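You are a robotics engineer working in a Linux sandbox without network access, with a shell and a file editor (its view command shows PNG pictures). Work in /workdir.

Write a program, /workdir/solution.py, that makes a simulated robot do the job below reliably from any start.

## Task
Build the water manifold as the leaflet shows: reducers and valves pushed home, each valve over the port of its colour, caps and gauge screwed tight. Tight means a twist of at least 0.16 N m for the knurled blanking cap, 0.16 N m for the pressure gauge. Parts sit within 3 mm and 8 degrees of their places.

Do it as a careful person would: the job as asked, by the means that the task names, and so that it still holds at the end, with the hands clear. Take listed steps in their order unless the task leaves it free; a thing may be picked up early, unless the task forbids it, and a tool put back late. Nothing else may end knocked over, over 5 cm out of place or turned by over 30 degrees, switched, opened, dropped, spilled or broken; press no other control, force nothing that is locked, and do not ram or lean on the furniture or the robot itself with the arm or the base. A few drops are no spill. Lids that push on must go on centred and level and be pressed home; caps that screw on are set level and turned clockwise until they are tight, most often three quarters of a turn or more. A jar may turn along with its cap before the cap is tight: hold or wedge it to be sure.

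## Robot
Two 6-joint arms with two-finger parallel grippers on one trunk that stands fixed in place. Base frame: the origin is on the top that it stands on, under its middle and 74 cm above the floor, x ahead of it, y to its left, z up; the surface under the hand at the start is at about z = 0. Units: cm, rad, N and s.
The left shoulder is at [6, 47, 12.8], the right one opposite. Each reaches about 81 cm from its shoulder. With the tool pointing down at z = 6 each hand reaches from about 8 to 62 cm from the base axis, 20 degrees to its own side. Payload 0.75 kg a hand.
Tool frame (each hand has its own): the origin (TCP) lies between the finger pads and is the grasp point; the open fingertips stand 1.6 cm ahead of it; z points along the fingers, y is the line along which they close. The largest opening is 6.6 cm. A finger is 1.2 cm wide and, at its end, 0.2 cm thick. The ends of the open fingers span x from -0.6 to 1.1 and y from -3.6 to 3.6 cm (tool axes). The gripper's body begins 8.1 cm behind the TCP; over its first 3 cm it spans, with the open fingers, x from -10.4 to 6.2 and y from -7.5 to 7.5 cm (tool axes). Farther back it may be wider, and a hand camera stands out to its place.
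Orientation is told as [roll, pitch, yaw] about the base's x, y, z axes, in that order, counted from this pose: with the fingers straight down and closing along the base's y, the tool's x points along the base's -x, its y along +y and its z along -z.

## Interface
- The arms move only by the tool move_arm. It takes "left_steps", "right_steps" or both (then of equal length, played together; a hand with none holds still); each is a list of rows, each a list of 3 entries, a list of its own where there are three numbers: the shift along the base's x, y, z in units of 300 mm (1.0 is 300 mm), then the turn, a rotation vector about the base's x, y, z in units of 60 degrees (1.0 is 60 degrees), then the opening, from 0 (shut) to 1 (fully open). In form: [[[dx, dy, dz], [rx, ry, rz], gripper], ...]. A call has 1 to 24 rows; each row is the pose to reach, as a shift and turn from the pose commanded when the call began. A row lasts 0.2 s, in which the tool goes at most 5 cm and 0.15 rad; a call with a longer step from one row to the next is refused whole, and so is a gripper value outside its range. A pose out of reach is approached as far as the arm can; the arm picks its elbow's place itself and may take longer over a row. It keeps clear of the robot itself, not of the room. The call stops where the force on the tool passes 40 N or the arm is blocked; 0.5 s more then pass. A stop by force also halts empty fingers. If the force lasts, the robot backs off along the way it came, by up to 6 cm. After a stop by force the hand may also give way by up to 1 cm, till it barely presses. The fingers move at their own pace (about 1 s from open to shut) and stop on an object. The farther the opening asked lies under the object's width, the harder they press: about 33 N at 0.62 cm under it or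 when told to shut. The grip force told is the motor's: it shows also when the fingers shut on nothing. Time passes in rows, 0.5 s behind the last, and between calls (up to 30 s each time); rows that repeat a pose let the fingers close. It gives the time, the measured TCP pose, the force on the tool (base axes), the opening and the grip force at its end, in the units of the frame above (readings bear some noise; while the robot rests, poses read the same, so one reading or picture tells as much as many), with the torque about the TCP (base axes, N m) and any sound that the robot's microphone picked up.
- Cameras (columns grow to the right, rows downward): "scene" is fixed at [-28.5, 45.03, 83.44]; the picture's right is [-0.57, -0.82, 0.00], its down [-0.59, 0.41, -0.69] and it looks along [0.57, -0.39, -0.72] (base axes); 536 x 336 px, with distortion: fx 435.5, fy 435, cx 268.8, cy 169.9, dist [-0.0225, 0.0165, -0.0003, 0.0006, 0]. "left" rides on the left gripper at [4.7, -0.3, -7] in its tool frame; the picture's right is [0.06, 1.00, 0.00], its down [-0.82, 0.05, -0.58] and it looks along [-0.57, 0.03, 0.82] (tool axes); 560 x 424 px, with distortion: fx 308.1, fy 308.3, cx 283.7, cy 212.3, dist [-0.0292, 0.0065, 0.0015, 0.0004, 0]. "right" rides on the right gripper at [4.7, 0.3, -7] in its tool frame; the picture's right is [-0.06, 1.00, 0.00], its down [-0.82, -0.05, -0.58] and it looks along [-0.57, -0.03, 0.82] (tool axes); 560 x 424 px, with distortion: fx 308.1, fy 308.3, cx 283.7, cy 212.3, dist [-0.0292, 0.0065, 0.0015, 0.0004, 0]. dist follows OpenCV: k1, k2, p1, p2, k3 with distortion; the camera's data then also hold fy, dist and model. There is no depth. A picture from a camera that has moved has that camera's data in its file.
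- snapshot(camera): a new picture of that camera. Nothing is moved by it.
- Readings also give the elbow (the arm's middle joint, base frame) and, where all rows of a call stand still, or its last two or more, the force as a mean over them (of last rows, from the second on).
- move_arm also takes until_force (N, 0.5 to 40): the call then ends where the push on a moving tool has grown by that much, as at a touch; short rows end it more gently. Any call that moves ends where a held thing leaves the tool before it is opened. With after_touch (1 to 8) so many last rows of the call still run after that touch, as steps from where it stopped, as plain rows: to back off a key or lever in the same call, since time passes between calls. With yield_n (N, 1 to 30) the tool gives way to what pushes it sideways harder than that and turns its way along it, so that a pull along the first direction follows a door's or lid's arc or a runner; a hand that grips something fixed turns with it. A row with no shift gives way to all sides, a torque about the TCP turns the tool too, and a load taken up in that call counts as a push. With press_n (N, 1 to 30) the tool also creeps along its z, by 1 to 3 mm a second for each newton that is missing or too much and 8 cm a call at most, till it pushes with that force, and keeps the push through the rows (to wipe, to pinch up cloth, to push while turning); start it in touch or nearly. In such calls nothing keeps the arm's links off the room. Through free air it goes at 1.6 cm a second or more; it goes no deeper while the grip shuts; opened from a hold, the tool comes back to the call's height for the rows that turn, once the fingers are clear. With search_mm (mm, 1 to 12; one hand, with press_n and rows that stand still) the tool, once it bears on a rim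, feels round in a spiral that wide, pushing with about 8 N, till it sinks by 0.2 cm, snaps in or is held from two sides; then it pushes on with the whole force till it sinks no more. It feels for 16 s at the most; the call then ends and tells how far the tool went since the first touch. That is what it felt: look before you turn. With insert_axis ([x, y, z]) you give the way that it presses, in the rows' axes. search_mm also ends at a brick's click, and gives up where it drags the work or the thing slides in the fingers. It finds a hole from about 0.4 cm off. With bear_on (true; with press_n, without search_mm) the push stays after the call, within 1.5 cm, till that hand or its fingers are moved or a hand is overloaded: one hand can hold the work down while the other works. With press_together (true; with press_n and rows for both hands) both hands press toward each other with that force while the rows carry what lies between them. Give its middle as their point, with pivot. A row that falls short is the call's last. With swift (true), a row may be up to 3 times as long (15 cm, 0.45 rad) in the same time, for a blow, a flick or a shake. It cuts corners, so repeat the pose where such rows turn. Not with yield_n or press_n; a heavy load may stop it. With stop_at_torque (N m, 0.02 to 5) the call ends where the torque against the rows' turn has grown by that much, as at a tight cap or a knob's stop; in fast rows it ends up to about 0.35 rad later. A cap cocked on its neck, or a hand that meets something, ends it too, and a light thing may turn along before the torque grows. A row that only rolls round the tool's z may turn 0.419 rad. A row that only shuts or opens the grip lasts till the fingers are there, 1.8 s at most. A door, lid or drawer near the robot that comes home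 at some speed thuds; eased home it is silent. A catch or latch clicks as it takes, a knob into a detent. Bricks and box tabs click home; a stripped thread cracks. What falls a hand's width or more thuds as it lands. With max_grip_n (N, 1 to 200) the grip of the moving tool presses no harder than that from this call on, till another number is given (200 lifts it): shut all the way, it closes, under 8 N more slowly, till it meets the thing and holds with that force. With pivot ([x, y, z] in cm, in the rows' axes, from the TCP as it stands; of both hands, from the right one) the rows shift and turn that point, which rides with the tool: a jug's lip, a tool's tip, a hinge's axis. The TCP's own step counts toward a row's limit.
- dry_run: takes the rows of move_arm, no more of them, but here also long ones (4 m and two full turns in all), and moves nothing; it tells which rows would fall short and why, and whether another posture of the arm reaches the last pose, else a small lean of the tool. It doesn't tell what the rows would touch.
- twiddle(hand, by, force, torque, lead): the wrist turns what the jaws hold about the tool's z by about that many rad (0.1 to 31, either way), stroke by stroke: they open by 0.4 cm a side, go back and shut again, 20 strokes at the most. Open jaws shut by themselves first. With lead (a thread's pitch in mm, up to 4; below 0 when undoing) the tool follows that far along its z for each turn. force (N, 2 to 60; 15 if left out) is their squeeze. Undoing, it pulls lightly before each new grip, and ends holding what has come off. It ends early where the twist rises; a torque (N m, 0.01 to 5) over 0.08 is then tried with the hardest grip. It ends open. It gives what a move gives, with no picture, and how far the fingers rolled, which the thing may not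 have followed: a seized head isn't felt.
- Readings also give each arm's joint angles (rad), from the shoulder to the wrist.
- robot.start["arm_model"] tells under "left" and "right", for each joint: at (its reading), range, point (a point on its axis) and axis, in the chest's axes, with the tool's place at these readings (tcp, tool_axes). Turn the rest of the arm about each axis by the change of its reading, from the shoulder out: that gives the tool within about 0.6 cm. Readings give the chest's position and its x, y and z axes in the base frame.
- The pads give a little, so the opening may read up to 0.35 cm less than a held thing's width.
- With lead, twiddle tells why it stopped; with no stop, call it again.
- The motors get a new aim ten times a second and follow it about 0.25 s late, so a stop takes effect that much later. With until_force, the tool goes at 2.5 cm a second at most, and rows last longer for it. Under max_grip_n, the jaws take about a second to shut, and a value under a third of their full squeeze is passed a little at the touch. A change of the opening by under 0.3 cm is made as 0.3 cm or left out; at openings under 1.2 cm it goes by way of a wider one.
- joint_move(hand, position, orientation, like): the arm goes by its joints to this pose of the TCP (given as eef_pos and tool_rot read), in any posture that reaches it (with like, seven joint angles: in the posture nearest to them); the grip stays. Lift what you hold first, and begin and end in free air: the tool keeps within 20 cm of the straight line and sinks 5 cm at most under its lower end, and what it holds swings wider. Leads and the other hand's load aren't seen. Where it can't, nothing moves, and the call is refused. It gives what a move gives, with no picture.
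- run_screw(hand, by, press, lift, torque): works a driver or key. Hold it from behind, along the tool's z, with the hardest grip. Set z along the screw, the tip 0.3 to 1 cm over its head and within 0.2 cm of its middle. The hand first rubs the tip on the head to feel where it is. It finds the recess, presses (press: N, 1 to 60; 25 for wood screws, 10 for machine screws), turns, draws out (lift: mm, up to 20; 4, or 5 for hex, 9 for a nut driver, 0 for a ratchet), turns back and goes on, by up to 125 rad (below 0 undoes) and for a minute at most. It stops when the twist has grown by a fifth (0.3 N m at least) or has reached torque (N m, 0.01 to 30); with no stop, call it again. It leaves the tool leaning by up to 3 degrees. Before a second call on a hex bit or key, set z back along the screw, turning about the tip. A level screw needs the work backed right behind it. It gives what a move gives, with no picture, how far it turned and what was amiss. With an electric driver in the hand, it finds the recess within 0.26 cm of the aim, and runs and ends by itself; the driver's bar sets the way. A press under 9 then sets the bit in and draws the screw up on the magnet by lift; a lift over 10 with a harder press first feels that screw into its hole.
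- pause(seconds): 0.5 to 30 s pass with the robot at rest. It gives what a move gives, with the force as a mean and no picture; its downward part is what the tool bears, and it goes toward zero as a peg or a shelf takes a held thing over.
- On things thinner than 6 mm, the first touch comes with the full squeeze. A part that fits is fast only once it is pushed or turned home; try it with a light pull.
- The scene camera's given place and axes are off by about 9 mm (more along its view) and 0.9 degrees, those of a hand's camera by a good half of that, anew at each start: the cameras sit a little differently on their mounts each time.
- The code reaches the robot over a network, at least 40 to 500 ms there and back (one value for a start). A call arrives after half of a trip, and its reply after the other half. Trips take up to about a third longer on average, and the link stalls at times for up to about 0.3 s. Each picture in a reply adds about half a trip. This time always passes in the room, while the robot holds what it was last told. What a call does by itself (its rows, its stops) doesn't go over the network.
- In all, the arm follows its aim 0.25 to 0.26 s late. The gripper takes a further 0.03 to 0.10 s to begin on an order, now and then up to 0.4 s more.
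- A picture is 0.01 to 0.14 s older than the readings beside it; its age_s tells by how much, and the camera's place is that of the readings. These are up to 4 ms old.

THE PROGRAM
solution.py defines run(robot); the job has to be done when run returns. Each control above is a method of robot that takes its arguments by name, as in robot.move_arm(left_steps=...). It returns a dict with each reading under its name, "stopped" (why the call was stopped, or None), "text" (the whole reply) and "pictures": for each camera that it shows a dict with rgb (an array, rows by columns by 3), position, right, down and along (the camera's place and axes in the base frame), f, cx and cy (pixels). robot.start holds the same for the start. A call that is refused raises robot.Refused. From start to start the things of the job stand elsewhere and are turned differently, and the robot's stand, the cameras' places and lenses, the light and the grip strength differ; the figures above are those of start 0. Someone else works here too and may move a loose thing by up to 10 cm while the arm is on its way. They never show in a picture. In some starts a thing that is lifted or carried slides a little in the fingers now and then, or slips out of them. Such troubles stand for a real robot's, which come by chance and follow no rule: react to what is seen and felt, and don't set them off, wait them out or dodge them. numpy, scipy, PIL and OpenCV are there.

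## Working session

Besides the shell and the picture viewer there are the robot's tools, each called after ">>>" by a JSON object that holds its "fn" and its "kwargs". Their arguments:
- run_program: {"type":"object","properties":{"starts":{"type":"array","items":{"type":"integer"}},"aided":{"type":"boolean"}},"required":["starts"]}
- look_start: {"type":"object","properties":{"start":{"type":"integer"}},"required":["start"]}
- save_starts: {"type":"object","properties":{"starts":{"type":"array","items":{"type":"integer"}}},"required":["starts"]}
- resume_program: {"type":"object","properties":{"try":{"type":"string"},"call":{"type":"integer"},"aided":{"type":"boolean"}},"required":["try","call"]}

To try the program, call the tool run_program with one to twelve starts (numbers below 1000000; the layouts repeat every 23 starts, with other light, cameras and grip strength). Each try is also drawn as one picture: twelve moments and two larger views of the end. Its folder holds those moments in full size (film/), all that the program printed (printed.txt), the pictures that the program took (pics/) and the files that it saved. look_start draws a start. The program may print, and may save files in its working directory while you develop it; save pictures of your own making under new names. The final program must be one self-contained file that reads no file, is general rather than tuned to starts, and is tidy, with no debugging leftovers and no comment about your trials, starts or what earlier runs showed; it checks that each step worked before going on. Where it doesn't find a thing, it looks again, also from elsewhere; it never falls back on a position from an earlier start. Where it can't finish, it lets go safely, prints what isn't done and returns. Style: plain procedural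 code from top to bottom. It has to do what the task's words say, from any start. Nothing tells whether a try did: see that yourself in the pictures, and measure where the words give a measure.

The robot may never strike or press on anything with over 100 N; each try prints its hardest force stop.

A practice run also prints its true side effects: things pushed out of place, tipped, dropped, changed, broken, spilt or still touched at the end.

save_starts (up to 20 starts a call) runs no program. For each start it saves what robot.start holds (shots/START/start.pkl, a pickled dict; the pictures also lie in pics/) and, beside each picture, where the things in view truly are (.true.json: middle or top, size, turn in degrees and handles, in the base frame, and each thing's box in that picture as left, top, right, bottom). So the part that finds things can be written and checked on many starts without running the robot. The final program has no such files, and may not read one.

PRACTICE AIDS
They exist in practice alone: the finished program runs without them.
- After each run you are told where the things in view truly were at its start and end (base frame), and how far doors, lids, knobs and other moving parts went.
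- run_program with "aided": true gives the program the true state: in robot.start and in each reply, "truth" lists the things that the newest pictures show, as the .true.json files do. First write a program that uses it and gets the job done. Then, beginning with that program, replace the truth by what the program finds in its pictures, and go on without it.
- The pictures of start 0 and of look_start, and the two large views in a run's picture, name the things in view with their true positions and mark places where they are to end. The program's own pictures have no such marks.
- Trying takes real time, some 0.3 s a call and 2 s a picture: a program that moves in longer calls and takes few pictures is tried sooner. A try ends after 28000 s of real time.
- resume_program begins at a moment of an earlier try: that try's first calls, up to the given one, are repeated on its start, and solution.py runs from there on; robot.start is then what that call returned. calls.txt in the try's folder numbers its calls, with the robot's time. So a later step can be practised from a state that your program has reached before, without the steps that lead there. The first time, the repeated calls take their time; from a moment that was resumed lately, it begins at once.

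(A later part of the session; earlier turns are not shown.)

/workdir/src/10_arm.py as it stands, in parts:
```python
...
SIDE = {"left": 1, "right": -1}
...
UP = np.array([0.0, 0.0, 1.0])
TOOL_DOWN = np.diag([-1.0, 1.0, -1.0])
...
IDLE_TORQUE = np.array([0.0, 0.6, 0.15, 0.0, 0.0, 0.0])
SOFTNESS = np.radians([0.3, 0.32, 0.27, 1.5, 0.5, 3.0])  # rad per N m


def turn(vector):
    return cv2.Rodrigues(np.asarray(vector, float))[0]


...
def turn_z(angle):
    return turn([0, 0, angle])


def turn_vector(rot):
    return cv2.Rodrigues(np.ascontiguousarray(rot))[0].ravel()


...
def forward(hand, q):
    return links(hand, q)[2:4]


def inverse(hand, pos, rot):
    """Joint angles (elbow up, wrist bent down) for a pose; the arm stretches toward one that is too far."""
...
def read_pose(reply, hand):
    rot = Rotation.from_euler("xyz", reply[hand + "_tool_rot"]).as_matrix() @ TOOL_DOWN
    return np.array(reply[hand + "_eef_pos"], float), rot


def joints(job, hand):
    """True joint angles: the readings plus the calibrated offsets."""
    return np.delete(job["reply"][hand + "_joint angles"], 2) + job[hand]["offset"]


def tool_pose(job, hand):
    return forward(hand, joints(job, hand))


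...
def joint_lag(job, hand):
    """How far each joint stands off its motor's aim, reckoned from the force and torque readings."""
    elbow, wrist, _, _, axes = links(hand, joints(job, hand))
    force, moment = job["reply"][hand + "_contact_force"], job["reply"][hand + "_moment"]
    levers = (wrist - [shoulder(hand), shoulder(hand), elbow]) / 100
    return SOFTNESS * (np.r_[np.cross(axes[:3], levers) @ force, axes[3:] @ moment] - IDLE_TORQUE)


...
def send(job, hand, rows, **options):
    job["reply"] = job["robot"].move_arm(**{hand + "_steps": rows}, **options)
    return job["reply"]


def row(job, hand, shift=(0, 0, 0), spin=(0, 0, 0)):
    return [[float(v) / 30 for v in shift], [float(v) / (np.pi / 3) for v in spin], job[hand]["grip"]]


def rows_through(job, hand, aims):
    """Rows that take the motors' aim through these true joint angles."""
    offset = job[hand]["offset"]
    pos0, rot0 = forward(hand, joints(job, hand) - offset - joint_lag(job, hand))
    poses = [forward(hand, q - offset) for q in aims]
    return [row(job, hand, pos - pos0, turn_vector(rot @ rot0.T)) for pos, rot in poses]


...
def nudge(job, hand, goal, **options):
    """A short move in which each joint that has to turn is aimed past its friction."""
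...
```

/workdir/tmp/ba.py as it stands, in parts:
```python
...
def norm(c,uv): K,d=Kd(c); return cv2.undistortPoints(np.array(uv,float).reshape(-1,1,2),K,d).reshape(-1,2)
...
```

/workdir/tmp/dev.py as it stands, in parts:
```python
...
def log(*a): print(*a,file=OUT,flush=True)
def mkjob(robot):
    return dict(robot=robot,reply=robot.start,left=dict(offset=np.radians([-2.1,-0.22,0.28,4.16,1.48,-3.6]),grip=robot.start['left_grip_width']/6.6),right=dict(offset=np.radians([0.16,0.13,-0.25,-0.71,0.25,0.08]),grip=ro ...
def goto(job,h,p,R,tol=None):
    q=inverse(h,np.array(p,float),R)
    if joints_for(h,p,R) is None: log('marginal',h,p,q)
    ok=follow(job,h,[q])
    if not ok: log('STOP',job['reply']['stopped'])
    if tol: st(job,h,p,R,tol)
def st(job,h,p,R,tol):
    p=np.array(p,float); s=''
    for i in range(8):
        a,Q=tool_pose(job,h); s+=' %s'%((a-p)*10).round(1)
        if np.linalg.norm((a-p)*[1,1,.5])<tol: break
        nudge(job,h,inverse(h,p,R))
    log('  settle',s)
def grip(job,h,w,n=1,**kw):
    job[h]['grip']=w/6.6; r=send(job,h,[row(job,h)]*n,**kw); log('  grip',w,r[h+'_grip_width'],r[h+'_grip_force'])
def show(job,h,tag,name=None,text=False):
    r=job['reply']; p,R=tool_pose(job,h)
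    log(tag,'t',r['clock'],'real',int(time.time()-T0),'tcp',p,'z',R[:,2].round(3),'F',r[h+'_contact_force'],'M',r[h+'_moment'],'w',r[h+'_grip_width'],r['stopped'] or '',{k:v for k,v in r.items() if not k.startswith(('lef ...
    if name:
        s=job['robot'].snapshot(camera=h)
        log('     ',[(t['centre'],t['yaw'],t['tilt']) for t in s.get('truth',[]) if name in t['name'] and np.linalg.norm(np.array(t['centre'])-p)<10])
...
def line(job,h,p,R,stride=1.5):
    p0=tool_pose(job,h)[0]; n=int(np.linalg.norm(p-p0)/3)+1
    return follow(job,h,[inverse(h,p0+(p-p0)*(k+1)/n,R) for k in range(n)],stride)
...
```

```bash
cd /workdir; d=$(ls -d runs/* | tail -1); cat $d/out.txt | sed "s/{'stops so far[^}]*}//" | cut -c1-260
```

```text
  grip 4.6 4.56 0.0
  settle  [-0.2 -0.8 -3.6] [0.1 1.5 0.3] [0.4 1.2 1.6] [-0.5 -0.6 -1.1]
  grip 0 3.12 33.3
gripped t 236.1 real 263 tcp [27.96 -8.1  17.  ] z [-0.01 -0.   -1.  ] F [4.3, 7.9, 0.2] M [-0.06, -0.15, 0.07] w 3.12  
      [([27.9, -8.1, 16.1], -180.0, 1)]
  q5 -1.68 t 237.9 real 272 tcp [27.89 -8.04 17.03] z [-0.  0. -1.] F [3.8, 5.8, 4.1] M [0.01, 0.14, 0.07] w 3.12  
  q5 -1.44 t 239.2 real 279 tcp [27.88 -8.02 17.05] z [ 0.01  0.01 -1.  ] F [6.0, 10.4, 10.1] M [-0.4, 0.34, 0.05] w 3.12  
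       [('blue ', [27.3, -8.0, 13.2], -90.0, 1), ('coppe', [28.0, -8.0, 8.7], 82.0, 0), ('knurl', [27.9, -8.1, 16.0], 153.0, 1)]
  q5 -1.20 t 241.0 real 289 tcp [27.87 -8.06 16.99] z [ 0.01  0.   -1.  ] F [1.6, 1.9, 3.9] M [0.09, 0.2, 0.09] w 3.12  
  q5 -0.95 t 242.4 real 297 tcp [27.85 -8.   17.02] z [ 0.02  0.   -1.  ] F [4.1, 8.6, 14.2] M [-0.31, 0.52, 0.07] w 3.12  
       [('blue ', [27.3, -8.0, 13.2], -90.0, 1), ('coppe', [28.0, -8.0, 8.7], 82.0, 0), ('knurl', [27.9, -8.0, 16.0], 125.0, 1)]
  q5 -0.70 t 244.2 real 308 tcp [27.75 -7.99 16.97] z [ 0.03 -0.   -1.  ] F [-1.1, -0.3, 1.6] M [0.44, 0.15, 0.03] w 3.12  
  q5 -0.46 t 245.6 real 314 tcp [27.83 -8.03 16.97] z [ 0.04 -0.01 -1.  ] F [4.6, 7.5, 13.2] M [-0.29, 0.53, 0.0] w 3.12  
       [('blue ', [27.3, -8.0, 13.2], -90.0, 2), ('coppe', [28.0, -8.0, 8.7], 82.0, 0), ('knurl', [27.8, -8.0, 16.0], 98.0, 2)]
  q5 -0.22 t 247.3 real 326 tcp [27.73 -7.96 16.99] z [ 0.04 -0.01 -1.  ] F [-0.3, -0.8, 1.2] M [0.4, 0.29, 0.07] w 3.12  
  q5 0.03 t 248.7 real 333 tcp [27.75 -7.92 16.94] z [ 0.05 -0.01 -1.  ] F [4.5, 8.9, 14.5] M [-0.25, 0.53, 0.07] w 3.12  
       [('blue ', [27.2, -8.0, 13.2], -90.0, 2), ('coppe', [28.0, -8.0, 8.7], 82.0, 0), ('knurl', [27.8, -8.0, 16.0], 70.0, 2)]
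  q5 0.27 t 250.4 real 339 tcp [27.71 -7.92 16.89] z [ 0.06 -0.01 -1.  ] F [0.5, 0.8, 3.3] M [0.37, 0.44, 0.05] w 3.12  
  q5 0.51 t 251.8 real 344 tcp [27.74 -7.91 16.93] z [ 0.07 -0.01 -1.  ] F [3.8, 8.0, 15.5] M [-0.21, 0.45, 0.02] w 3.12  
       [('blue ', [27.3, -8.0, 13.2], -91.0, 2), ('coppe', [28.0, -8.0, 8.7], 82.0, 0), ('knurl', [27.8, -7.9, 16.0], 43.0, 2)]
  q5 0.76 t 253.5 real 351 tcp [27.77 -7.94 16.91] z [ 0.07 -0.02 -1.  ] F [0.2, -0.3, 0.9] M [0.6, 0.17, 0.09] w 3.12  
  q5 1.00 t 255.1 real 360 tcp [27.78 -7.94 16.92] z [ 0.08 -0.02 -1.  ] F [0.1, 2.5, 8.1] M [0.0, 0.27, 0.06] w 3.12  
       [('blue ', [27.3, -8.0, 13.2], -91.0, 2), ('coppe', [28.0, -8.0, 8.7], 82.0, 0), ('knurl', [27.8, -8.0, 16.0], 15.0, 2)]
  q5 1.25 t 256.9 real 371 tcp [27.74 -7.96 16.88] z [ 0.09 -0.03 -1.  ] F [2.3, 3.7, 6.7] M [0.29, 0.13, 0.08] w 3.12  
  q5 1.50 t 258.3 real 378 tcp [27.75 -8.   16.89] z [ 0.09 -0.03 -0.99] F [0.7, 0.8, 6.6] M [0.17, 0.19, 0.07] w 3.12  
       [('blue ', [27.3, -8.0, 13.2], -91.0, 2), ('coppe', [28.0, -8.0, 8.7], 82.0, 0), ('knurl', [27.8, -8.0, 16.0], -13.0, 2)]
  q5 1.74 t 260.0 real 387 tcp [27.71 -7.98 16.84] z [ 0.1  -0.03 -0.99] F [-0.6, -0.9, 7.1] M [0.26, 0.16, 0.06] w 3.12  
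  q5 1.98 t 261.4 real 393 tcp [27.68 -8.01 16.8 ] z [ 0.1  -0.04 -0.99] F [1.0, 4.2, 13.0] M [-0.32, 0.54, 0.04] w 3.12  
       [('blue ', [27.2, -8.0, 13.2], -91.0, 2), ('coppe', [28.0, -8.0, 8.7], 82.0, 0), ('knurl', [27.8, -8.1, 16.0], -40.0, 2)]
  q5 2.23 t 263.2 real 402 tcp [27.65 -8.07 16.82] z [ 0.11 -0.04 -0.99] F [1.4, 3.2, 7.8] M [-0.3, 0.66, 0.04] w 3.12  
  q5 2.47 t 264.6 real 407 tcp [27.66 -8.04 16.75] z [ 0.12 -0.05 -0.99] F [-0.3, -0.2, 8.7] M [0.11, 0.49, 0.11] w 3.15  
       [('blue ', [27.2, -8.0, 13.2], -91.0, 3), ('coppe', [28.0, -8.0, 8.7], 82.0, 0), ('knurl', [27.8, -8.1, 16.0], -67.0, 3)]
  q5 2.71 t 266.4 real 416 tcp [27.66 -8.04 16.71] z [ 0.13 -0.05 -0.99] F [-1.1, -1.1, 5.3] M [0.08, 0.66, 0.05] w 3.18  
  q5 2.96 t 267.9 real 424 tcp [27.67 -7.96 16.63] z [ 0.13 -0.05 -0.99] F [0.3, 2.1, 9.7] M [-0.12, 0.69, 0.0] w 3.18  
       [('blue ', [27.2, -8.0, 13.2], -91.0, 2), ('coppe', [28.0, -8.0, 8.7], 82.0, 0), ('knurl', [27.8, -8.0, 15.9], -96.0, 3)]
  grip 5 4.98 0.1
end t 272.1 real 441 tcp [28.09 -8.12 23.36] z [ 0.13 -0.06 -0.99] F [-6.8, -13.4, -7.4] M [0.39, -0.05, 0.02] w 4.98  
      [([27.9, -8.0, 15.9], -96.0, 2)]
```

```bash
cd /workdir; ls runs/008_start4 runs/009_start4; sed -n '/^def run/,$p' runs/008_start4/solution.py; cat tmp/fr2.py | head -40; grep -n "def \|cmd" tmp/lib0.py
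```

```text
runs/008_start4:
calls.txt
film
film.png
out.txt
pics
printed.txt
solution.py

runs/009_start4:
calls.txt
d.pkl
film
film.png
pics
printed.txt
solution.py
def run(robot):
    out=open('out.txt','w')
    job=dict(robot=robot,reply=robot.start,left=dict(offset=np.zeros(6),grip=1.),right=dict(offset=np.zeros(6),grip=1.))
    rng=np.random.default_rng(0)
    for h in ('right','left'):
        s=SIDE[h]
        for P in ([28,5*s,17.],[30,30*s,12]):
            P=np.array(P,float); R=TOOL_DOWN
            follow(job,h,[inverse(h,P,R)]); print(h,'arr',tool_pose(job,h)[0]-P,file=out)
            for k in range(4):
                T=P+(rng.normal(size=3)*.25 if k<3 else [0,0,-2]); s_=''
                for i in range(4 if k<3 else 2):
                    nudge(job,h,inverse(h,T,R)); p,Q=tool_pose(job,h); s_+=' %s %.1f'%((p-T)*10,np.degrees(np.linalg.norm(turn_vector(Q@R.T))))
                print(s_,np.degrees(joint_lag(job,h)),file=out)
from ba2 import *
from kin import *
from lib0 import pose
np.set_printoptions(suppress=True,linewidth=200,precision=3)
def jac(h,q):
    p,R=fk(h,q); J=[]
    for j in range(6):
        a,B=fk(h,q+np.eye(6)[j]*1e-5); J.append(np.r_[(a-p)/100,Rot.from_matrix(B@R.T).as_rotvec()]/1e-5)
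    return np.array(J)
for run in ('005_start0','005_start23'):
  L=pickle.load(open(f'../runs/{run}/log.pkl','rb'))
  for h in SIDE:
    I=[i for i,e in enumerate(L) if e['h']==h]
    E=np.array([np.degrees(ik(h,*pose(L[i]['r'],h))-ik(h,*L[i]['cmd'])) for i in I])
    T=np.array([jac(h,q6(L[i]['r'],h))@np.r_[L[i]['r'][h+'_contact_force'],L[i]['r'][h+'_moment']] for i in I])
    print(run,h,'tau abs',np.percentile(abs(T),75,axis=0))
    print('    slope deg/Nm',np.array([np.polyfit(T[:,j],E[:,j],1)[0] for j in range(6)]),'res',np.array([np.std(E[:,j]-np.polyval(np.polyfit(T[:,j],E[:,j],1),T[:,j])) for j in range(6)]))
    P,R=pickle.load(open(f'../runs/{run}/log.pkl.pose2','rb'))
    MT=np.mean([pose(L[i]['r'],h)[1].T@(L[i]['pic']['position']-pose(L[i]['r'],h)[0]) for i in I],0); MR=Rot.from_matrix([pose(L[i]['r'],h)[1].T@camR(L[i]['pic']) for i in I]).mean().as_matrix()
    print('    mount',MT,MR.T.ravel())
    for mode in ('pose','cam','joints'):
        Q=[]
        for i in I:
            c=L[i]['pic']; tR=camR(c)@MR.T
            Q.append(ik(h,*pose(L[i]['r'],h)) if mode=='pose' else ik(h,c['position']-tR@MT,tR) if mode=='cam' else q6(L[i]['r'],h))
        def res(x):
            out=[]
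            for i,q in zip(I,Q):
                p,A=fk(h,q+x[:6]); out+=[p+A@(MT+x[6:9])-P[i],Rot.from_matrix(A@Rot.from_rotvec(x[9:12]).as_matrix()@MR@R[i].T).as_rotvec()*25]
            return np.r_[np.concatenate(out),x*.01]
        s=least_squares(res,np.zeros(12),loss='soft_l1',f_scale=.1); print('    ',mode,np.median(abs(s.fun[:-12].reshape(-1,6)),0))
5:def rot_of(rpy): return Rot.from_euler('xyz',rpy).as_matrix()@R0
6:def pose(r,h): return np.array(r[h+'_eef_pos'],float), rot_of(r[h+'_tool_rot'])
7:def init(robot):
11:def rpy(r=0,p=0,y=0): return rot_of(np.radians([r,p,y]))
12:def go(h,p=None,R=None,g=None,step=4.0,astep=0.14,hold=0,**kw):
27:def rep(h,tag=''):
29:    print(tag,h,'t',r['clock'],'cmd',np.round(S[h]['p'],2),'err',np.round(p-S[h]['p'],2),'rerr',np.round(np.degrees(Rot.from_matrix(R@S[h]['R'].T).as_rotvec()),1),'F',r[h+'_contact_force'],'M',r[h+'_moment'],'w',r[h+'_grip_width'],r[h+'_grip_force'])
```

```bash
cd /workdir
cat > tmp/t.py <<'E'
def run(robot):
    job=mkjob(robot); D=TOOL_DOWN; cmd={}; REC=[]
    for h in SIDE: job[h]['offset']=np.zeros(6); cmd[h]=(read_pose(robot.start,h)[0],D.copy())
    mv=robot.move_arm
    class W:
        def move_arm(s,**k):
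            r=mv(**k)
            for h in SIDE:
                if h+'_steps' in k:
                    l=k[h+'_steps'][-1]; cmd[h]=(cmd[h][0]+np.array(l[0])*30,turn(np.array(l[1])*np.pi/3)@cmd[h][1])
            return r
    job['robot']=W()
    def rep(h,tag):
        q=joints(job,h); lag=joint_lag(job,h); c=inverse(h,*cmd[h]); p,R=forward(h,q-lag)
        REC.append((h,tag,q,lag,cmd[h],job['reply'][h+'_contact_force'],job['reply'][h+'_moment']))
        log(h,tag,'q',q,'lag',np.degrees(lag),'est-cmd',np.degrees(q-lag-c),'dp',p-cmd[h][0],'dR',np.degrees(turn_vector(R@cmd[h][1].T)))
    for h in ('right','left'):
        s=SIDE[h]; rep(h,'start')
        for P,yaw in (([28,8*s,18],0),([20,28*s,12],0),([45,25*s,10],40),([28,8*s,18],0),([14,20*s,22],-60),([35,45*s,15],0),([28,8*s,18],0)):
            R=turn_z(np.radians(yaw))@D; goto(job,h,P,R); rep(h,'arr'); nudge(job,h,inverse(h,np.array(P,float)-[0,0,.0],R)); rep(h,'  nud')
        for by in (-3,3,1.5,-1.5):
            z=cmd[h][1][:,2]; n=8; send(job,h,[row(job,h,[0,0,0],z*by*(k+1)/n) for k in range(n)]); rep(h,'roll'); log('      z',tool_pose(job,h)[1][:,2].round(3),tool_pose(job,h)[0])
        goto(job,h,[25,30*s,22],D)
    pickle.dump(REC,open('rec.pkl','wb'))
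E
cat src/10_arm.py tmp/dev.py tmp/t.py > solution.py
```

```text
(no output)
```

>>> {"fn": "run_program", "kwargs": {"starts": [0], "aided": true}}

```text
start 0: the program ran to its end; ended at 81 s after 38 calls; force stops 0; side effects: none; picture: runs/018_start0/film.png
truly, at the start (base frame, cm): copper reducer middle [10.8, 10.4, 1.1], turned 46.0 degrees; blue valve middle [39.3, 0.8, 1.2], turned 13.0 degrees; knurled blanking cap middle [21.3, -1.5, 0.8], turned 160.0 degrees; copper reducer middle [32.4, 27.4, 1.1], turned -153.0 degrees; green valve middle [2.4, -22.9, 1.2], turned 8.0 degrees; knurled blanking cap middle [21.5, 30.0, 0.8], turned -108.0 degrees; copper reducer middle [49.5, 10.2, 1.1], turned -122.0 degrees; yellow valve middle [48.8, -2.5, 1.2], turned -7.0 degrees; knurled blanking cap middle [41.7, -6.2, 0.8], turned -88.0 degrees; copper reducer middle [44.0, 27.2, 1.1], turned 107.0 degrees; red valve middle [39.0, -46.9, 1.2], turned -20.0 degrees; knurled blanking cap middle [48.2, -13.7, 0.8], turned 163.0 degrees; pressure gauge middle [14.2, -10.6, 1.6], turned -129.0 degrees; leaflet middle [65.9, 6.6, 13.3], turned -89.0 degrees
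truly, at the end (base frame, cm): copper reducer middle [10.8, 10.4, 1.1], turned 46.0 degrees; blue valve middle [39.3, 0.8, 1.2], turned 13.0 degrees; knurled blanking cap middle [21.3, -1.5, 0.8], turned 160.0 degrees; copper reducer middle [32.4, 27.4, 1.1], turned -153.0 degrees; green valve middle [2.4, -22.9, 1.2], turned 8.0 degrees; knurled blanking cap middle [21.5, 30.0, 0.8], turned -108.0 degrees; copper reducer middle [49.5, 10.2, 1.1], turned -122.0 degrees; yellow valve middle [48.8, -2.5, 1.2], turned -7.0 degrees; knurled blanking cap middle [41.7, -6.2, 0.8], turned -88.0 degrees; copper reducer middle [44.0, 27.2, 1.1], turned 107.0 degrees; red valve middle [39.0, -46.9, 1.2], turned -20.0 degrees; knurled blanking cap middle [48.2, -13.7, 0.8], turned 163.0 degrees; pressure gauge middle [14.2, -10.6, 1.6], turned -129.0 degrees
```

```bash
cd /workdir; d=$(ls -d runs/* | tail -1); cat $d/out.txt | cut -c1-260; cat $d/printed.txt | tail
```

```text
right start q [1.09 0.56 0.72 0.   1.89 1.09] lag [ 0.13 -0.06  0.01 -0.03 -0.01 -0.06] est-cmd [-0.16  1.3  -2.07  0.14  1.84 -0.19] dp [ 0.09 -0.02 -0.08] dR [-0.88  0.61  0.08]
right arr q [1.06 0.32 1.31 0.   1.53 1.05] lag [ 0.01  0.79 -0.4  -0.18  0.18 -0.05] est-cmd [-0.07  0.4  -0.68  0.4   1.66 -0.38] dp [-0.22 -0.2   0.05] dR [-1.    1.02  0.29]
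right   nud q [ 1.06  0.31  1.32 -0.    1.51  1.06] lag [ 0.15  0.64 -0.3   0.2   0.19 -0.12] est-cmd [-0.21  0.38 -0.3   0.25  1.48 -0.45] dp [-0.11 -0.36 -0.16] dR [-1.25  0.98  0.22]
right arr q [ 0.95 -0.36  2.28  0.    1.2   0.94] lag [ 0.1   0.31 -0.48 -0.06  0.17 -0.  ] est-cmd [ 0.14 -0.94 -0.05  0.13  1.74 -0.12] dp [-0.42 -0.41  0.4 ] dR [-0.54  0.54  0.21]
right   nud q [ 0.93 -0.34  2.29  0.    1.19  0.93] lag [ 0.05 -0.56 -0.37  0.01  0.13  0.06] est-cmd [ 0.08 -1.17  0.01  0.06  1.77 -0.4 ] dp [-0.4  -0.45  0.48] dR [-0.46  0.41  0.46]
right arr q [ 0.51  0.37  1.5   0.01  1.28 -0.19] lag [-0.03 -0.68  0.42 -0.21 -0.19 -0.07] est-cmd [-0.31  0.22 -0.02  0.45  1.04 -0.37] dp [-0.28 -0.26 -0.16] dR [-0.22  1.3  -0.06]
right   nud q [ 0.52  0.36  1.5  -0.01  1.28 -0.18] lag [ 0.01  0.92 -0.34  0.17  0.05 -0.  ] est-cmd [-0.22  0.36 -0.5   0.17  1.35 -0.35] dp [-0.15 -0.22 -0.04] dR [-0.47  1.13  0.07]
right arr q [ 1.07  0.33  1.31 -0.02  1.53  1.06] lag [-0.02  0.78  0.48  0.22 -0.2  -0.17] est-cmd [ 0.02  0.17 -0.3  -0.22  0.98 -0.37] dp [-0.05 -0.22  0.02] dR [-0.86  0.23  0.38]
right   nud q [1.05 0.32 1.31 0.01 1.52 1.06] lag [ 0.08  0.59 -0.49 -0.22  0.19  0.1 ] est-cmd [-0.16  0.72 -0.45  0.12  1.32 -0.45] dp [-0.04 -0.23 -0.33] dR [-1.32  0.88  0.3 ]
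right arr q [ 1.31 -0.24  1.83 -0.03  1.56  2.35] lag [ 0.    0.5  -0.33  0.22 -0.14 -0.07] est-cmd [ 0.18  0.23 -1.17 -0.27  1.77 -0.05] dp [-0.04 -0.15  0.5 ] dR [-0.87 -0.04  0.18]
right   nud q [ 1.28 -0.27  1.88  0.    1.52  2.33] lag [-0.04  0.32 -0.52 -0.16  0.18  0.03] est-cmd [ 0.46  0.03 -0.62 -0.19  1.62  0.39] dp [-0.25 -0.27  0.3 ] dR [-1.04  0.12  0.09]
right arr q [ 0.06 -0.18  2.    0.02  1.34  0.06] lag [ 0.05 -0.6  -0.49  0.02  0.19  0.11] est-cmd [-0.53 -0.05 -1.09  0.25  2.47 -0.76] dp [-0.31 -0.2   0.59] dR [0.18 1.34 0.19]
right   nud q [ 0.07 -0.19  2.05  0.    1.28  0.07] lag [-0.09  0.42 -0.45  0.18  0.18  0.09] est-cmd [-0.48  0.04 -0.91  0.41  2.01 -0.98] dp [-0.23 -0.13  0.43] dR [0.28 1.17 0.37]
right arr q [ 1.07  0.31  1.32 -0.02  1.51  1.06] lag [-0.02 -0.56  0.51  0.15 -0.19 -0.07] est-cmd [ 0.19  0.39 -0.64  0.09  0.99 -0.26] dp [-0.19  0.03  0.03] dR [-0.61  0.44  0.43]
right   nud q [ 1.06  0.31  1.3  -0.    1.53  1.06] lag [ 0.05  0.45  0.44 -0.16 -0.2   0.03] est-cmd [ 0.28  0.88 -1.23 -0.1   1.62  0.17] dp [-0.18  0.07 -0.05] dR [-1.16  0.55  0.12]
right roll q [ 1.05  0.31  1.3   0.    1.54 -1.94] lag [ 0.04  0.61  0.39  0.   -0.14 -0.15] est-cmd [-0.11  0.61 -1.35  0.03  2.08  0.12] dp [-0.02 -0.18  0.23] dR [-1.15  0.69 -0.23]
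      z [-0.01 -0.01 -1.  ] [28.17 -8.18 18.34]
right roll q [1.05 0.31 1.3  0.01 1.52 1.05] lag [ 0.02  0.75 -0.3   0.07  0.15 -0.09] est-cmd [-0.2   0.41 -0.37  0.13  0.98 -0.52] dp [ 0.02 -0.2  -0.13] dR [-0.82  0.61  0.31]
      z [-0.    0.01 -1.  ] [28.28 -8.05 18.23]
right roll q [ 1.05  0.31  1.3  -0.    1.53  2.56] lag [-0.    0.39  0.09  0.15  0.04 -0.  ] est-cmd [-0.01  0.65 -0.77 -0.41  1.38 -0.14] dp [ 0.06 -0.19 -0.11] dR [-1.3   0.27  0.15]
      z [ 0. -0. -1.] [28.25 -8.16 18.32]
right roll q [1.05 0.31 1.3  0.   1.53 1.06] lag [-0.11  0.42 -0.02 -0.16  0.08  0.  ] est-cmd [ 0.21  0.62 -0.65  0.19  1.33  0.09] dp [-0.28 -0.03 -0.15] dR [-1.04  0.81  0.13]
      z [-0.  0. -1.] [28.08 -8.06 18.32]
left start q [0.26 0.   1.52 0.   1.63 0.26] lag [-0.06 -0.05  0.03  0.02  0.    0.03] est-cmd [ 0.09  0.4  -0.53 -0.02  0.8  -0.17] dp [-0.04 -0.04  0.03] dR [ 0.19  0.64 -0.26]
left arr q [ 1.06  0.3   1.33 -0.01  1.52  1.06] lag [ 0.08 -0.74  0.34  0.15  0.13 -0.01] est-cmd [-0.18  0.83 -0.24 -0.2   0.92 -0.31] dp [ 0.1   0.24 -0.52] dR [ 1.41  0.57 -0.14]
left   nud q [1.06 0.31 1.31 0.   1.52 1.06] lag [ 0.07 -0.82  0.33 -0.19  0.12 -0.03] est-cmd [-0.11  0.98 -0.18 -0.07  0.94 -0.08] dp [ 0.01  0.2  -0.68] dR [1.55 0.79 0.02]
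left arr q [ 0.94 -0.35  2.27  0.01  1.21  0.93] lag [ 0.02  0.19 -0.53 -0.12  0.13 -0.06] est-cmd [-0.02  0.17 -0.24  0.21  1.21 -0.21] dp [-0.22  0.2   0.04] dR [ 0.8   0.84 -0.12]
left   nud q [ 0.94 -0.33  2.29 -0.01  1.19  0.94] lag [-0.04 -0.59 -0.38  0.08  0.04  0.09] est-cmd [ 0.03  0.23 -0.43 -0.21  1.32  0.04] dp [-0.09  0.22  0.12] dR [ 1.02  0.51 -0.06]
left arr q [ 0.52  0.35  1.53 -0.01  1.25  1.22] lag [-0.02 -0.5   0.54 -0.04 -0.13 -0.03] est-cmd [ 0.26  0.27  0.06 -0.12  0.57  0.16] dp [-0.29 -0.02 -0.24] dR [ 0.55  0.72 -0.14]
left   nud q [0.51 0.36 1.51 0.   1.27 1.21] lag [ 0.17 -0.57  0.49 -0.09 -0.16 -0.12] est-cmd [ 0.15  0.39  0.07 -0.09  0.57  0.18] dp [-0.27  0.05 -0.34] dR [0.58 0.86 0.01]
left arr q [1.06 0.33 1.31 0.   1.52 1.06] lag [ 0.02  0.85  0.5   0.11 -0.16  0.14] est-cmd [ 0.28  0.82 -0.6  -0.19  0.94  0.19] dp [-0.15 -0.05 -0.33] dR [ 1.1   0.41 -0.11]
left   nud q [ 1.06  0.31  1.31 -0.    1.52  1.06] lag [-0.07  0.95 -0.38  0.14  0.15 -0.06] est-cmd [ 0.24  0.78 -0.66 -0.28  1.02  0.18] dp [-0.09 -0.02 -0.26] dR [ 1.12  0.32 -0.07]
left arr q [ 1.26 -0.24  1.85  0.02  1.54  0.22] lag [ 0.03  0.53 -0.35 -0.07 -0.15  0.01] est-cmd [-0.58  0.54 -0.71  0.14  0.95 -0.25] dp [0.23 0.05 0.11] dR [0.7  0.37 0.31]
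left   nud q [ 1.29 -0.26  1.87 -0.    1.53  0.23] lag [-0.01  0.52 -0.44  0.12  0.15 -0.03] est-cmd [-0.5   0.54 -0.52  0.09  1.11 -0.69] dp [0.17 0.16 0.01] dR [ 1.06  0.39 -0.18]
left arr q [ 0.08 -0.21  2.05  0.    1.28  0.08] lag [ 0.08 -0.62 -0.52 -0.18  0.14 -0.09] est-cmd [0.22 0.29 0.16 0.25 0.79 0.25] dp [-0.36 -0.17 -0.23] dR [-0.15  1.26  0.09]
left   nud q [ 0.07 -0.19  2.04 -0.    1.29  0.06] lag [ 0.04 -0.35  0.56  0.16 -0.16  0.09] est-cmd [ 0.11 -0.12 -0.12  0.13  0.89 -0.33] dp [-0.26 -0.08  0.12] dR [-0.08  0.65 -0.4 ]
left arr q [ 1.06  0.3   1.32 -0.01  1.51  1.06] lag [-0.08 -0.61  0.49  0.09 -0.18 -0.05] est-cmd [ 0.08  0.38 -0.14 -0.05  0.49 -0.28] dp [-0.08  0.05 -0.23] dR [ 0.67  0.32 -0.35]
left   nud q [ 1.06  0.32  1.31 -0.    1.52  1.06] lag [-0.1  -0.62  0.49 -0.15 -0.14 -0.09] est-cmd [ 0.02  0.65 -0.51 -0.19  0.84 -0.13] dp [ 0.02  0.06 -0.24] dR [ 0.94  0.32 -0.16]
left roll q [1.06 0.32 1.3  0.   1.53 3.05] lag [ 0.04 -0.59  0.3  -0.13 -0.12 -0.03] est-cmd [ -0.11   1.03  -0.77   0.03   1.22 302.29] dp [ 0.05  0.08 -0.4 ] dR [  0.76   0.91 -57.6 ]
      z [-0.01  0.01 -1.  ] [28.06  7.92 17.84]
left roll q [1.06 0.33 1.3  0.   1.53 0.07] lag [-0.04 -0.42  0.02 -0.02 -0.01  0.  ] est-cmd [ -0.04   0.97  -0.49  -0.09   1.05 -56.83] dp [ 0.    0.12 -0.5 ] dR [  0.9    0.89 -56.79]
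      z [-0.01  0.01 -1.  ] [28.08  7.89 17.75]
left roll q [ 1.06  0.33  1.3   0.    1.53 -1.44] lag [-0.02 -0.56  0.14  0.06 -0.01  0.06] est-cmd [ -0.05   1.16  -0.73  -0.16   1.06 -57.17] dp [ 0.09  0.04 -0.53] dR [  0.95   0.82 -57.13]
      z [-0.01  0.01 -1.  ] [28.1   7.85 17.77]
left roll q [1.06 0.33 1.3  0.   1.53 0.06] lag [ 0.03 -0.23 -0.28 -0.02  0.14 -0.09] est-cmd [ -0.11   0.83  -0.31  -0.09   0.9  -57.42] dp [ 0.04  0.17 -0.49] dR [  0.84   0.8  -57.32]
      z [-0.01  0.01 -1.  ] [28.1   7.85 17.77]
```

```bash
cd /workdir; python3 - <<'E'
s=open('src/10_arm.py').read()
s=s.replace('''SOFTNESS = np.radians([0.3, 0.32, 0.27, 1.5, 0.5, 3.0])  # rad per N m
''','''SOFTNESS = np.radians([0.3, 0.32, 0.27, 1.5, 0.5, 3.0])  # rad per N m
SAG = np.radians([0.0, 0.0, 0.0, 0.0, 1.2, 0.0])
''').replace('''    offset = job[hand]["offset"]
    pos0''','''    offset = job[hand]["offset"] + SAG
    pos0''')
open('src/10_arm.py','w').write(s)
E
cat > tmp/t.py <<'E'
def spin(job,h,by,step,**kw):
    q0=joints(job,h); lag=joint_lag(job,h); n=int(np.ceil(abs(by)/step-1e-6))
    aims=[q0-lag+np.r_[0,0,0,0,0,by*(k+1)/n] for k in range(n)]
    return send(job,h,rows_through(job,h,aims),**kw)
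def near(job,h,port):
    s=job['robot'].snapshot(camera=h); log('      ',[(t['name'][:5],t['centre'],t['yaw'],t['tilt']) for t in s['truth'] if np.linalg.norm(np.array(t['centre'][:2])-port[:2])<2])
def run(robot):
    job=mkjob(robot); D=TOOL_DOWN; h='right'
    R=turn_z(np.radians(-140))@D; port=np.array([28,-8,16.0]); grip(job,h,4.6,max_grip_n=200)
    goto(job,h,port+5*UP,R); line(job,h,port+1.2*UP,R); st(job,h,port+1.2*UP,R,.15); grip(job,h,0); show(job,h,'gripped q5 %.2f'%joints(job,h)[5])
    try: r=spin(job,h,5.0,.36,press_n=3,stop_at_torque=.1)
    except robot.Refused as e: log(e); r=spin(job,h,3.3,.14,press_n=3,stop_at_torque=.1)
    show(job,h,'  q5 %.2f'%joints(job,h)[5]); near(job,h,port)
    for stroke in range(2):
        grip(job,h,4.4)
        try: spin(job,h,-2.6-joints(job,h)[5],.4)
        except robot.Refused as e: log(e); goto(job,h,port+1.2*UP,R)
        show(job,h,'back'); st(job,h,port+1.0*UP,R,.15); grip(job,h,0)
        for k in range(12):
            r=spin(job,h,.42,.14,press_n=3); show(job,h,'  q5 %.2f'%joints(job,h)[5])
            if k%3==2 or r['right_moment'][2]>.13: near(job,h,port)
            if r['right_moment'][2]>.5 or r['right_grip_width']<2.9: return
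E
cat src/10_arm.py tmp/dev.py tmp/t.py > solution.py
```

```text
(no output)
```

>>> {"fn": "resume_program", "kwargs": {"try": "016_start0", "call": 141, "aided": true}}

```text
start 0: the program ran to its end; ended at 294 s after 49 calls; force stops 0; side effects: manifold cap3 is still touched; picture: runs/019_start0/film.png
truly, at the start (base frame, cm): copper reducer middle [10.8, 10.4, 1.1], turned 46.0 degrees; blue valve middle [39.3, 0.8, 1.2], turned 13.0 degrees; knurled blanking cap middle [21.3, -1.5, 0.8], turned 160.0 degrees; copper reducer middle [32.4, 27.4, 1.1], turned -153.0 degrees; green valve middle [2.4, -22.9, 1.2], turned 8.0 degrees; knurled blanking cap middle [21.5, 30.0, 0.8], turned -108.0 degrees; copper reducer middle [49.5, 10.2, 1.1], turned -122.0 degrees; yellow valve middle [48.8, -2.5, 1.2], turned -7.0 degrees; knurled blanking cap middle [41.7, -6.2, 0.8], turned -88.0 degrees; copper reducer middle [44.0, 27.2, 1.1], turned 107.0 degrees; red valve middle [39.0, -46.9, 1.2], turned -20.0 degrees; knurled blanking cap middle [48.2, -13.7, 0.8], turned 163.0 degrees; pressure gauge middle [14.2, -10.6, 1.6], turned -129.0 degrees; leaflet middle [65.9, 6.6, 13.3], turned -89.0 degrees
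truly, at the end (base frame, cm): copper reducer middle [10.8, 10.4, 1.1], turned 46.0 degrees; blue valve middle [27.3, -7.9, 13.2], turned -105.0 degrees; knurled blanking cap middle [21.3, -1.5, 0.8], turned 160.0 degrees; copper reducer middle [28.0, -8.0, 8.7], turned 82.0 degrees; green valve middle [2.4, -22.9, 1.2], turned 8.0 degrees; knurled blanking cap middle [21.5, 30.0, 0.8], turned -108.0 degrees; copper reducer middle [49.5, 10.2, 1.1], turned -122.0 degrees; yellow valve middle [48.8, -2.5, 1.2], turned -7.0 degrees; knurled blanking cap middle [27.9, -8.1, 15.6], turned 41.0 degrees; copper reducer middle [44.0, 27.2, 1.1], turned 107.0 degrees; red valve middle [39.0, -46.9, 1.2], turned -20.0 degrees; knurled blanking cap middle [48.2, -13.7, 0.8], turned 163.0 degrees; pressure gauge middle [14.2, -10.6, 1.6], turned -129.0 degrees; leaflet middle [65.9, 6.6, 13.3], turned -89.0 degrees
```

```bash
cd /workdir; d=$(ls -d runs/* | tail -1); cat $d/out.txt | sed "s/{'stops so far[^}]*}//" | cut -c1-260
```

```text
  grip 4.6 4.56 0.0
  settle  [0.9 1.9 0.9] [0.5 0.3 1.6]
  grip 0 3.12 33.1
gripped q5 -2.78 t 236.1 real 40 tcp [28.06 -8.03 17.3 ] z [ 0.  0. -1.] F [7.2, 13.7, 1.2] M [-0.23, 0.27, 0.02] w 3.12  
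  q5 2.21 t 241.6 real 67 tcp [27.89 -8.08 17.11] z [ 0.02  0.02 -1.  ] F [-1.0, 0.7, 3.6] M [-0.23, 0.21, 0.04] w 3.12  
       [('blue ', [27.3, -8.1, 13.2], -90.0, 1), ('coppe', [28.0, -8.0, 8.7], 82.0, 0), ('knurl', [28.0, -8.1, 15.9], -106.0, 2)]
  grip 4.4 4.41 0.1
back t 246.5 real 81 tcp [28.14 -8.35 16.94] z [ 0.01  0.01 -1.  ] F [-0.7, -2.2, 0.8] M [-0.28, 0.27, -0.04] w 4.41  
  settle  [ 1.4 -3.5 -0.6] [-0.5  0.2  0. ]
  grip 0 3.12 33.5
  q5 -2.38 t 250.7 real 93 tcp [28.03 -7.97 17.02] z [-0.  0. -1.] F [-1.5, -3.2, 6.0] M [-0.26, 0.29, 0.05] w 3.12  
  q5 -1.95 t 252.1 real 98 tcp [28.03 -7.92 17.02] z [ 0.01 -0.   -1.  ] F [2.0, 2.5, 16.1] M [-0.5, 0.39, 0.04] w 3.12  
  q5 -1.53 t 253.5 real 102 tcp [27.99 -7.94 17.03] z [ 0.02 -0.01 -1.  ] F [-5.0, -10.9, 1.7] M [0.41, -0.01, 0.03] w 3.12  
       [('blue ', [27.3, -7.9, 13.2], -91.0, 1), ('coppe', [28.0, -8.0, 8.7], 82.0, 0), ('knurl', [28.0, -7.9, 15.9], -178.0, 1)]
  q5 -1.10 t 255.4 real 113 tcp [27.99 -7.95 16.94] z [ 0.03 -0.02 -1.  ] F [-0.9, -3.5, 13.0] M [-0.17, 0.22, 0.05] w 3.12  
  q5 -0.67 t 256.7 real 120 tcp [27.88 -7.88 17.01] z [ 0.04 -0.03 -1.  ] F [-7.7, -13.3, 4.0] M [0.39, 0.2, 0.03] w 3.15  
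  q5 -0.24 t 258.1 real 127 tcp [27.8  -7.88 16.97] z [ 0.05 -0.03 -1.  ] F [-1.2, -2.1, 14.0] M [-0.29, 0.63, 0.01] w 3.15  
       [('blue ', [27.3, -7.9, 13.2], -91.0, 2), ('coppe', [28.0, -8.0, 8.7], 82.0, 0), ('knurl', [27.9, -7.9, 15.9], 110.0, 2)]
  q5 0.19 t 259.9 real 136 tcp [27.8  -7.88 16.87] z [ 0.06 -0.04 -1.  ] F [-4.0, -7.0, 7.8] M [-0.02, 0.47, -0.02] w 3.15  
  q5 0.62 t 261.5 real 143 tcp [27.79 -7.81 16.95] z [ 0.08 -0.05 -1.  ] F [-4.0, -7.7, 8.5] M [0.04, 0.48, 0.01] w 3.15  
  q5 1.04 t 262.8 real 153 tcp [27.86 -7.83 16.89] z [ 0.09 -0.06 -0.99] F [-0.2, -0.8, 10.2] M [-0.32, 0.31, -0.01] w 3.15  
       [('blue ', [27.3, -7.9, 13.2], -92.0, 2), ('coppe', [28.0, -8.0, 8.7], 82.0, 0), ('knurl', [28.0, -7.8, 15.8], 37.0, 2)]
  q5 1.46 t 264.6 real 165 tcp [27.75 -7.8  16.91] z [ 0.1  -0.06 -0.99] F [-4.6, -7.9, 5.1] M [-0.09, 0.15, 0.04] w 3.12  
  q5 1.89 t 266.0 real 172 tcp [27.77 -7.84 16.78] z [ 0.11 -0.07 -0.99] F [-3.4, -4.6, 11.2] M [-0.3, 0.3, 0.04] w 3.15  
  q5 2.32 t 267.4 real 180 tcp [27.68 -7.83 16.72] z [ 0.12 -0.08 -0.99] F [-3.8, -6.6, 8.1] M [0.1, 0.38, 0.07] w 3.15  
       [('blue ', [27.3, -8.0, 13.2], -93.0, 2), ('coppe', [28.0, -8.0, 8.7], 82.0, 0), ('knurl', [27.8, -8.0, 15.8], -35.0, 2)]
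  grip 4.4 4.35 0.1
back t 273.2 real 199 tcp [27.83 -7.83 15.99] z [ 0.11 -0.09 -0.99] F [-6.5, -14.1, -4.6] M [0.38, -0.07, 0.02] w 4.35  
  settle  [ -1.7   1.7 -10.1] [ 1.5  0.2 -0.3]
  grip 0 3.12 33.2
  q5 -2.37 t 277.2 real 213 tcp [28.11 -7.97 17.06] z [ 0.01  0.   -1.  ] F [4.4, 8.4, 3.5] M [-0.35, 0.37, 0.08] w 3.12  
  q5 -1.95 t 278.5 real 218 tcp [28.13 -8.02 17.08] z [ 0.02  0.01 -1.  ] F [5.3, 8.9, 8.6] M [-0.54, 0.39, 0.08] w 3.12  
  q5 -1.52 t 279.9 real 224 tcp [28.14 -8.06 17.05] z [ 0.03  0.   -1.  ] F [0.1, -1.5, 6.6] M [0.01, 0.21, 0.08] w 3.12  
       [('blue ', [27.3, -8.0, 13.2], -93.0, 0), ('coppe', [28.0, -8.0, 8.7], 82.0, 0), ('knurl', [28.0, -8.0, 15.7], -106.0, 0)]
  q5 -1.09 t 281.7 real 231 tcp [28.04 -8.13 16.99] z [ 0.04 -0.01 -1.  ] F [-4.5, -10.2, 0.9] M [0.11, 0.22, 0.01] w 3.12  
  q5 -0.67 t 283.1 real 236 tcp [27.94 -8.13 16.9 ] z [ 0.04 -0.01 -1.  ] F [-2.9, -4.1, 7.4] M [-0.17, 0.39, 0.01] w 3.12  
  q5 -0.23 t 284.4 real 242 tcp [27.77 -8.02 16.92] z [ 0.06 -0.01 -1.  ] F [-1.4, -2.6, 9.8] M [-0.07, 0.62, 0.02] w 3.12  
       [('blue ', [27.3, -7.9, 13.2], -94.0, 2), ('coppe', [28.0, -8.0, 8.7], 82.0, 0), ('knurl', [27.9, -7.9, 15.7], -178.0, 2)]
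  q5 0.19 t 286.2 real 249 tcp [27.75 -7.98 16.91] z [ 0.07 -0.02 -1.  ] F [-4.6, -7.8, 4.8] M [0.12, 0.4, 0.02] w 3.12  
  q5 0.61 t 287.6 real 254 tcp [27.76 -7.92 16.91] z [ 0.09 -0.02 -1.  ] F [-2.1, -1.5, 13.2] M [-0.41, 0.34, 0.02] w 3.12  
  q5 1.05 t 289.1 real 260 tcp [27.73 -7.87 16.86] z [ 0.11 -0.03 -0.99] F [-5.1, -6.6, 8.9] M [-0.25, 0.0, 0.05] w 3.12  
       [('blue ', [27.4, -7.9, 13.2], -94.0, 2), ('coppe', [28.0, -8.0, 8.7], 82.0, 0), ('knurl', [28.1, -7.9, 15.7], 110.0, 1)]
  q5 1.47 t 290.9 real 269 tcp [27.77 -7.91 16.79] z [ 0.12 -0.04 -0.99] F [-6.0, -10.9, 5.6] M [0.22, 0.07, 0.11] w 3.12  
  q5 1.90 t 292.2 real 274 tcp [27.75 -7.84 16.74] z [ 0.12 -0.04 -0.99] F [-4.3, -5.8, 10.9] M [-0.22, 0.36, 0.06] w 3.12  
  q5 2.31 t 293.6 real 279 tcp [27.66 -7.87 16.64] z [ 0.13 -0.06 -0.99] F [-7.4, -12.2, 5.0] M [0.16, 0.21, 0.21] w 3.12  
       [('blue ', [27.3, -7.9, 13.2], -105.0, 2), ('coppe', [28.0, -8.0, 8.7], 82.0, 0), ('knurl', [27.9, -8.1, 15.6], 41.0, 2)]
```

```bash
cd /workdir
tail -2 runs/019_start0/calls.txt; cat > tmp/t.py <<'E'
def spin(job,h,by,step,p=None,**kw):
    q0=joints(job,h); lag=joint_lag(job,h); n=int(np.ceil(abs(by)/step-1e-6))
    aims=[q0-lag+np.r_[0,0,0,0,0,by*(k+1)/n] for k in range(n)]
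    return send(job,h,rows_through(job,h,aims+aims[-1:]*2),**kw)
def near(job,h,port):
    s=job['robot'].snapshot(camera=h); log('      ',[(t['name'][:5],t['centre'],t['yaw'],t['tilt']) for t in s['truth'] if np.linalg.norm(np.array(t['centre'][:2])-port[:2])<2])
def series(job,h,tag,by,n,**kw):
    v=[]
    for k in range(n):
        r=spin(job,h,by,.14,**kw); v.append(-np.array(r[h+'_moment'])@tool_pose(job,h)[1][:,2])
    log(tag,np.round(np.array(v)*100),'mean %.3f'%np.mean(v[1:]),r[h+'_contact_force'],r[h+'_grip_width'])
def run(robot):
    job=mkjob(robot); D=TOOL_DOWN; h='right'
    R=turn_z(np.radians(-140))@D; port=np.array([28,-8,16.0]); grip(job,h,4.4,max_grip_n=200)
    spin(job,h,-2.8-joints(job,h)[5],.4); st(job,h,port+1.0*UP,R,.15)
    series(job,h,'free cw',.14,7); series(job,h,'free ccw',-.14,7); st(job,h,port+1.0*UP,R,.15)
    grip(job,h,0); near(job,h,port)
    series(job,h,'along',.14,8); near(job,h,port)
    send(job,h,[row(job,h)]*6,press_n=25); series(job,h,'pressed',.14,6); near(job,h,port)
    st(job,h,port+1.2*UP,tool_pose(job,h)[1],.05)
    series(job,h,'back',-.03,12); near(job,h,port)
    for tq in (.16,.25):
        r=robot.twiddle(hand=h,by=1.0,force=30,torque=tq,lead=1.5); job['reply']=r; log(r['text'].split('chest axes')[-1]); near(job,h,port)
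E
cat src/10_arm.py tmp/dev.py tmp/t.py > solution.py
```

```text
189 293.6 s move_arm
190 293.9 s snapshot
```

>>> {"fn": "resume_program", "kwargs": {"try": "019_start0", "call": 190, "aided": true}}

```text
start 0: the program crashed; ended at 347 s after 39 calls; force stops 0; side effects: manifold cap3 is still touched; picture: runs/020_start0/film.png
truly, at the start (base frame, cm): copper reducer middle [10.8, 10.4, 1.1], turned 46.0 degrees; blue valve middle [39.3, 0.8, 1.2], turned 13.0 degrees; knurled blanking cap middle [21.3, -1.5, 0.8], turned 160.0 degrees; copper reducer middle [32.4, 27.4, 1.1], turned -153.0 degrees; green valve middle [2.4, -22.9, 1.2], turned 8.0 degrees; knurled blanking cap middle [21.5, 30.0, 0.8], turned -108.0 degrees; copper reducer middle [49.5, 10.2, 1.1], turned -122.0 degrees; yellow valve middle [48.8, -2.5, 1.2], turned -7.0 degrees; knurled blanking cap middle [41.7, -6.2, 0.8], turned -88.0 degrees; copper reducer middle [44.0, 27.2, 1.1], turned 107.0 degrees; red valve middle [39.0, -46.9, 1.2], turned -20.0 degrees; knurled blanking cap middle [48.2, -13.7, 0.8], turned 163.0 degrees; pressure gauge middle [14.2, -10.6, 1.6], turned -129.0 degrees; leaflet middle [65.9, 6.6, 13.3], turned -89.0 degrees
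truly, at the end (base frame, cm): copper reducer middle [10.8, 10.4, 1.1], turned 46.0 degrees; blue valve middle [27.4, -8.2, 13.2], turned -70.0 degrees; knurled blanking cap middle [21.3, -1.5, 0.8], turned 160.0 degrees; copper reducer middle [28.0, -8.0, 8.7], turned 82.0 degrees; green valve middle [2.4, -22.9, 1.2], turned 8.0 degrees; knurled blanking cap middle [21.5, 30.0, 0.8], turned -108.0 degrees; copper reducer middle [49.5, 10.2, 1.1], turned -122.0 degrees; yellow valve middle [48.8, -2.5, 1.2], turned -7.0 degrees; knurled blanking cap middle [28.0, -7.9, 15.6], turned 70.0 degrees; copper reducer middle [44.0, 27.2, 1.1], turned 107.0 degrees; red valve middle [39.0, -46.9, 1.2], turned -20.0 degrees; knurled blanking cap middle [48.2, -13.7, 0.8], turned 163.0 degrees; pressure gauge middle [14.2, -10.6, 1.6], turned -129.0 degrees; leaflet middle [65.9, 6.6, 13.3], turned -89.0 degrees
Traceback (most recent call last):
  File "solution.py", line 238, in run
    st(job,h,port+1.2*UP,tool_pose(job,h)[1],.05)
    ~~^^^^^^^^^^^^^^^^^^^^^^^^^^^^^^^^^^^^^^^^^^^
  File "solution.py", line 192, in st
    nudge(job,h,inverse(h,p,R))
    ~~~~~^^^^^^^^^^^^^^^^^^^^^^
  File "solution.py", line 146, in nudge
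    return send(job, hand, rows_through(job, hand, aims), **options)
  File "solution.py", line 115, in send
    job["reply"] = job["robot"].move_arm(**{hand + "_steps": rows}, **options)
                   ~~~~~~~~~~~~~~~~~~~~~^^^^^^^^^^^^^^^^^^^^^^^^^^^^^^^^^^^^^^
Refused: row 1 steps farther than a row can; nothing moved
```

```bash
cd /workdir; d=$(ls -d runs/* | tail -1); cat $d/out.txt | sed "s/{'stops so far[^}]*}//" | cut -c1-360
```

```text
  grip 4.4 4.44 0.1
  settle  [-15.8   1.6 -11.5] [-4.6  2.3  0.6] [-0.4 -1.2 -1.4]
free cw [ 6.  1. -4.  1.  5.  0.  3.] mean 0.010 [5.6, 10.3, 2.1] 4.44
free ccw [-1. -3. -2. -2.  4. -3. -3.] mean -0.015 [-0.6, 0.2, -1.9] 4.44
  settle  [-0.6 -2.6 -0.3] [-0.5 -0.6 -0.8]
  grip 0 3.12 32.8
       [('blue ', [28.0, -8.6, 13.3], 0.0, 1), ('coppe', [28.0, -8.0, 8.7], 82.0, 0), ('knurl', [28.0, -7.9, 15.7], 179.0, 1)]
along [ 6.  6. 12. 11. 12. 10. 11. 12.] mean 0.108 [-4.1, -7.9, -0.3] 3.12
       [('blue ', [27.6, -8.5, 13.3], -36.0, 1), ('coppe', [28.0, -8.0, 8.7], 82.0, 0), ('knurl', [28.0, -7.9, 15.7], 115.0, 1)]
pressed [13. 19. 18. 15. 16. 20.] mean 0.177 [-6.0, -8.8, 20.0] 3.15
       [('blue ', [27.4, -8.2, 13.2], -70.0, 2), ('coppe', [28.0, -8.0, 8.7], 82.0, 0), ('knurl', [28.0, -7.9, 15.6], 70.0, 2)]
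```

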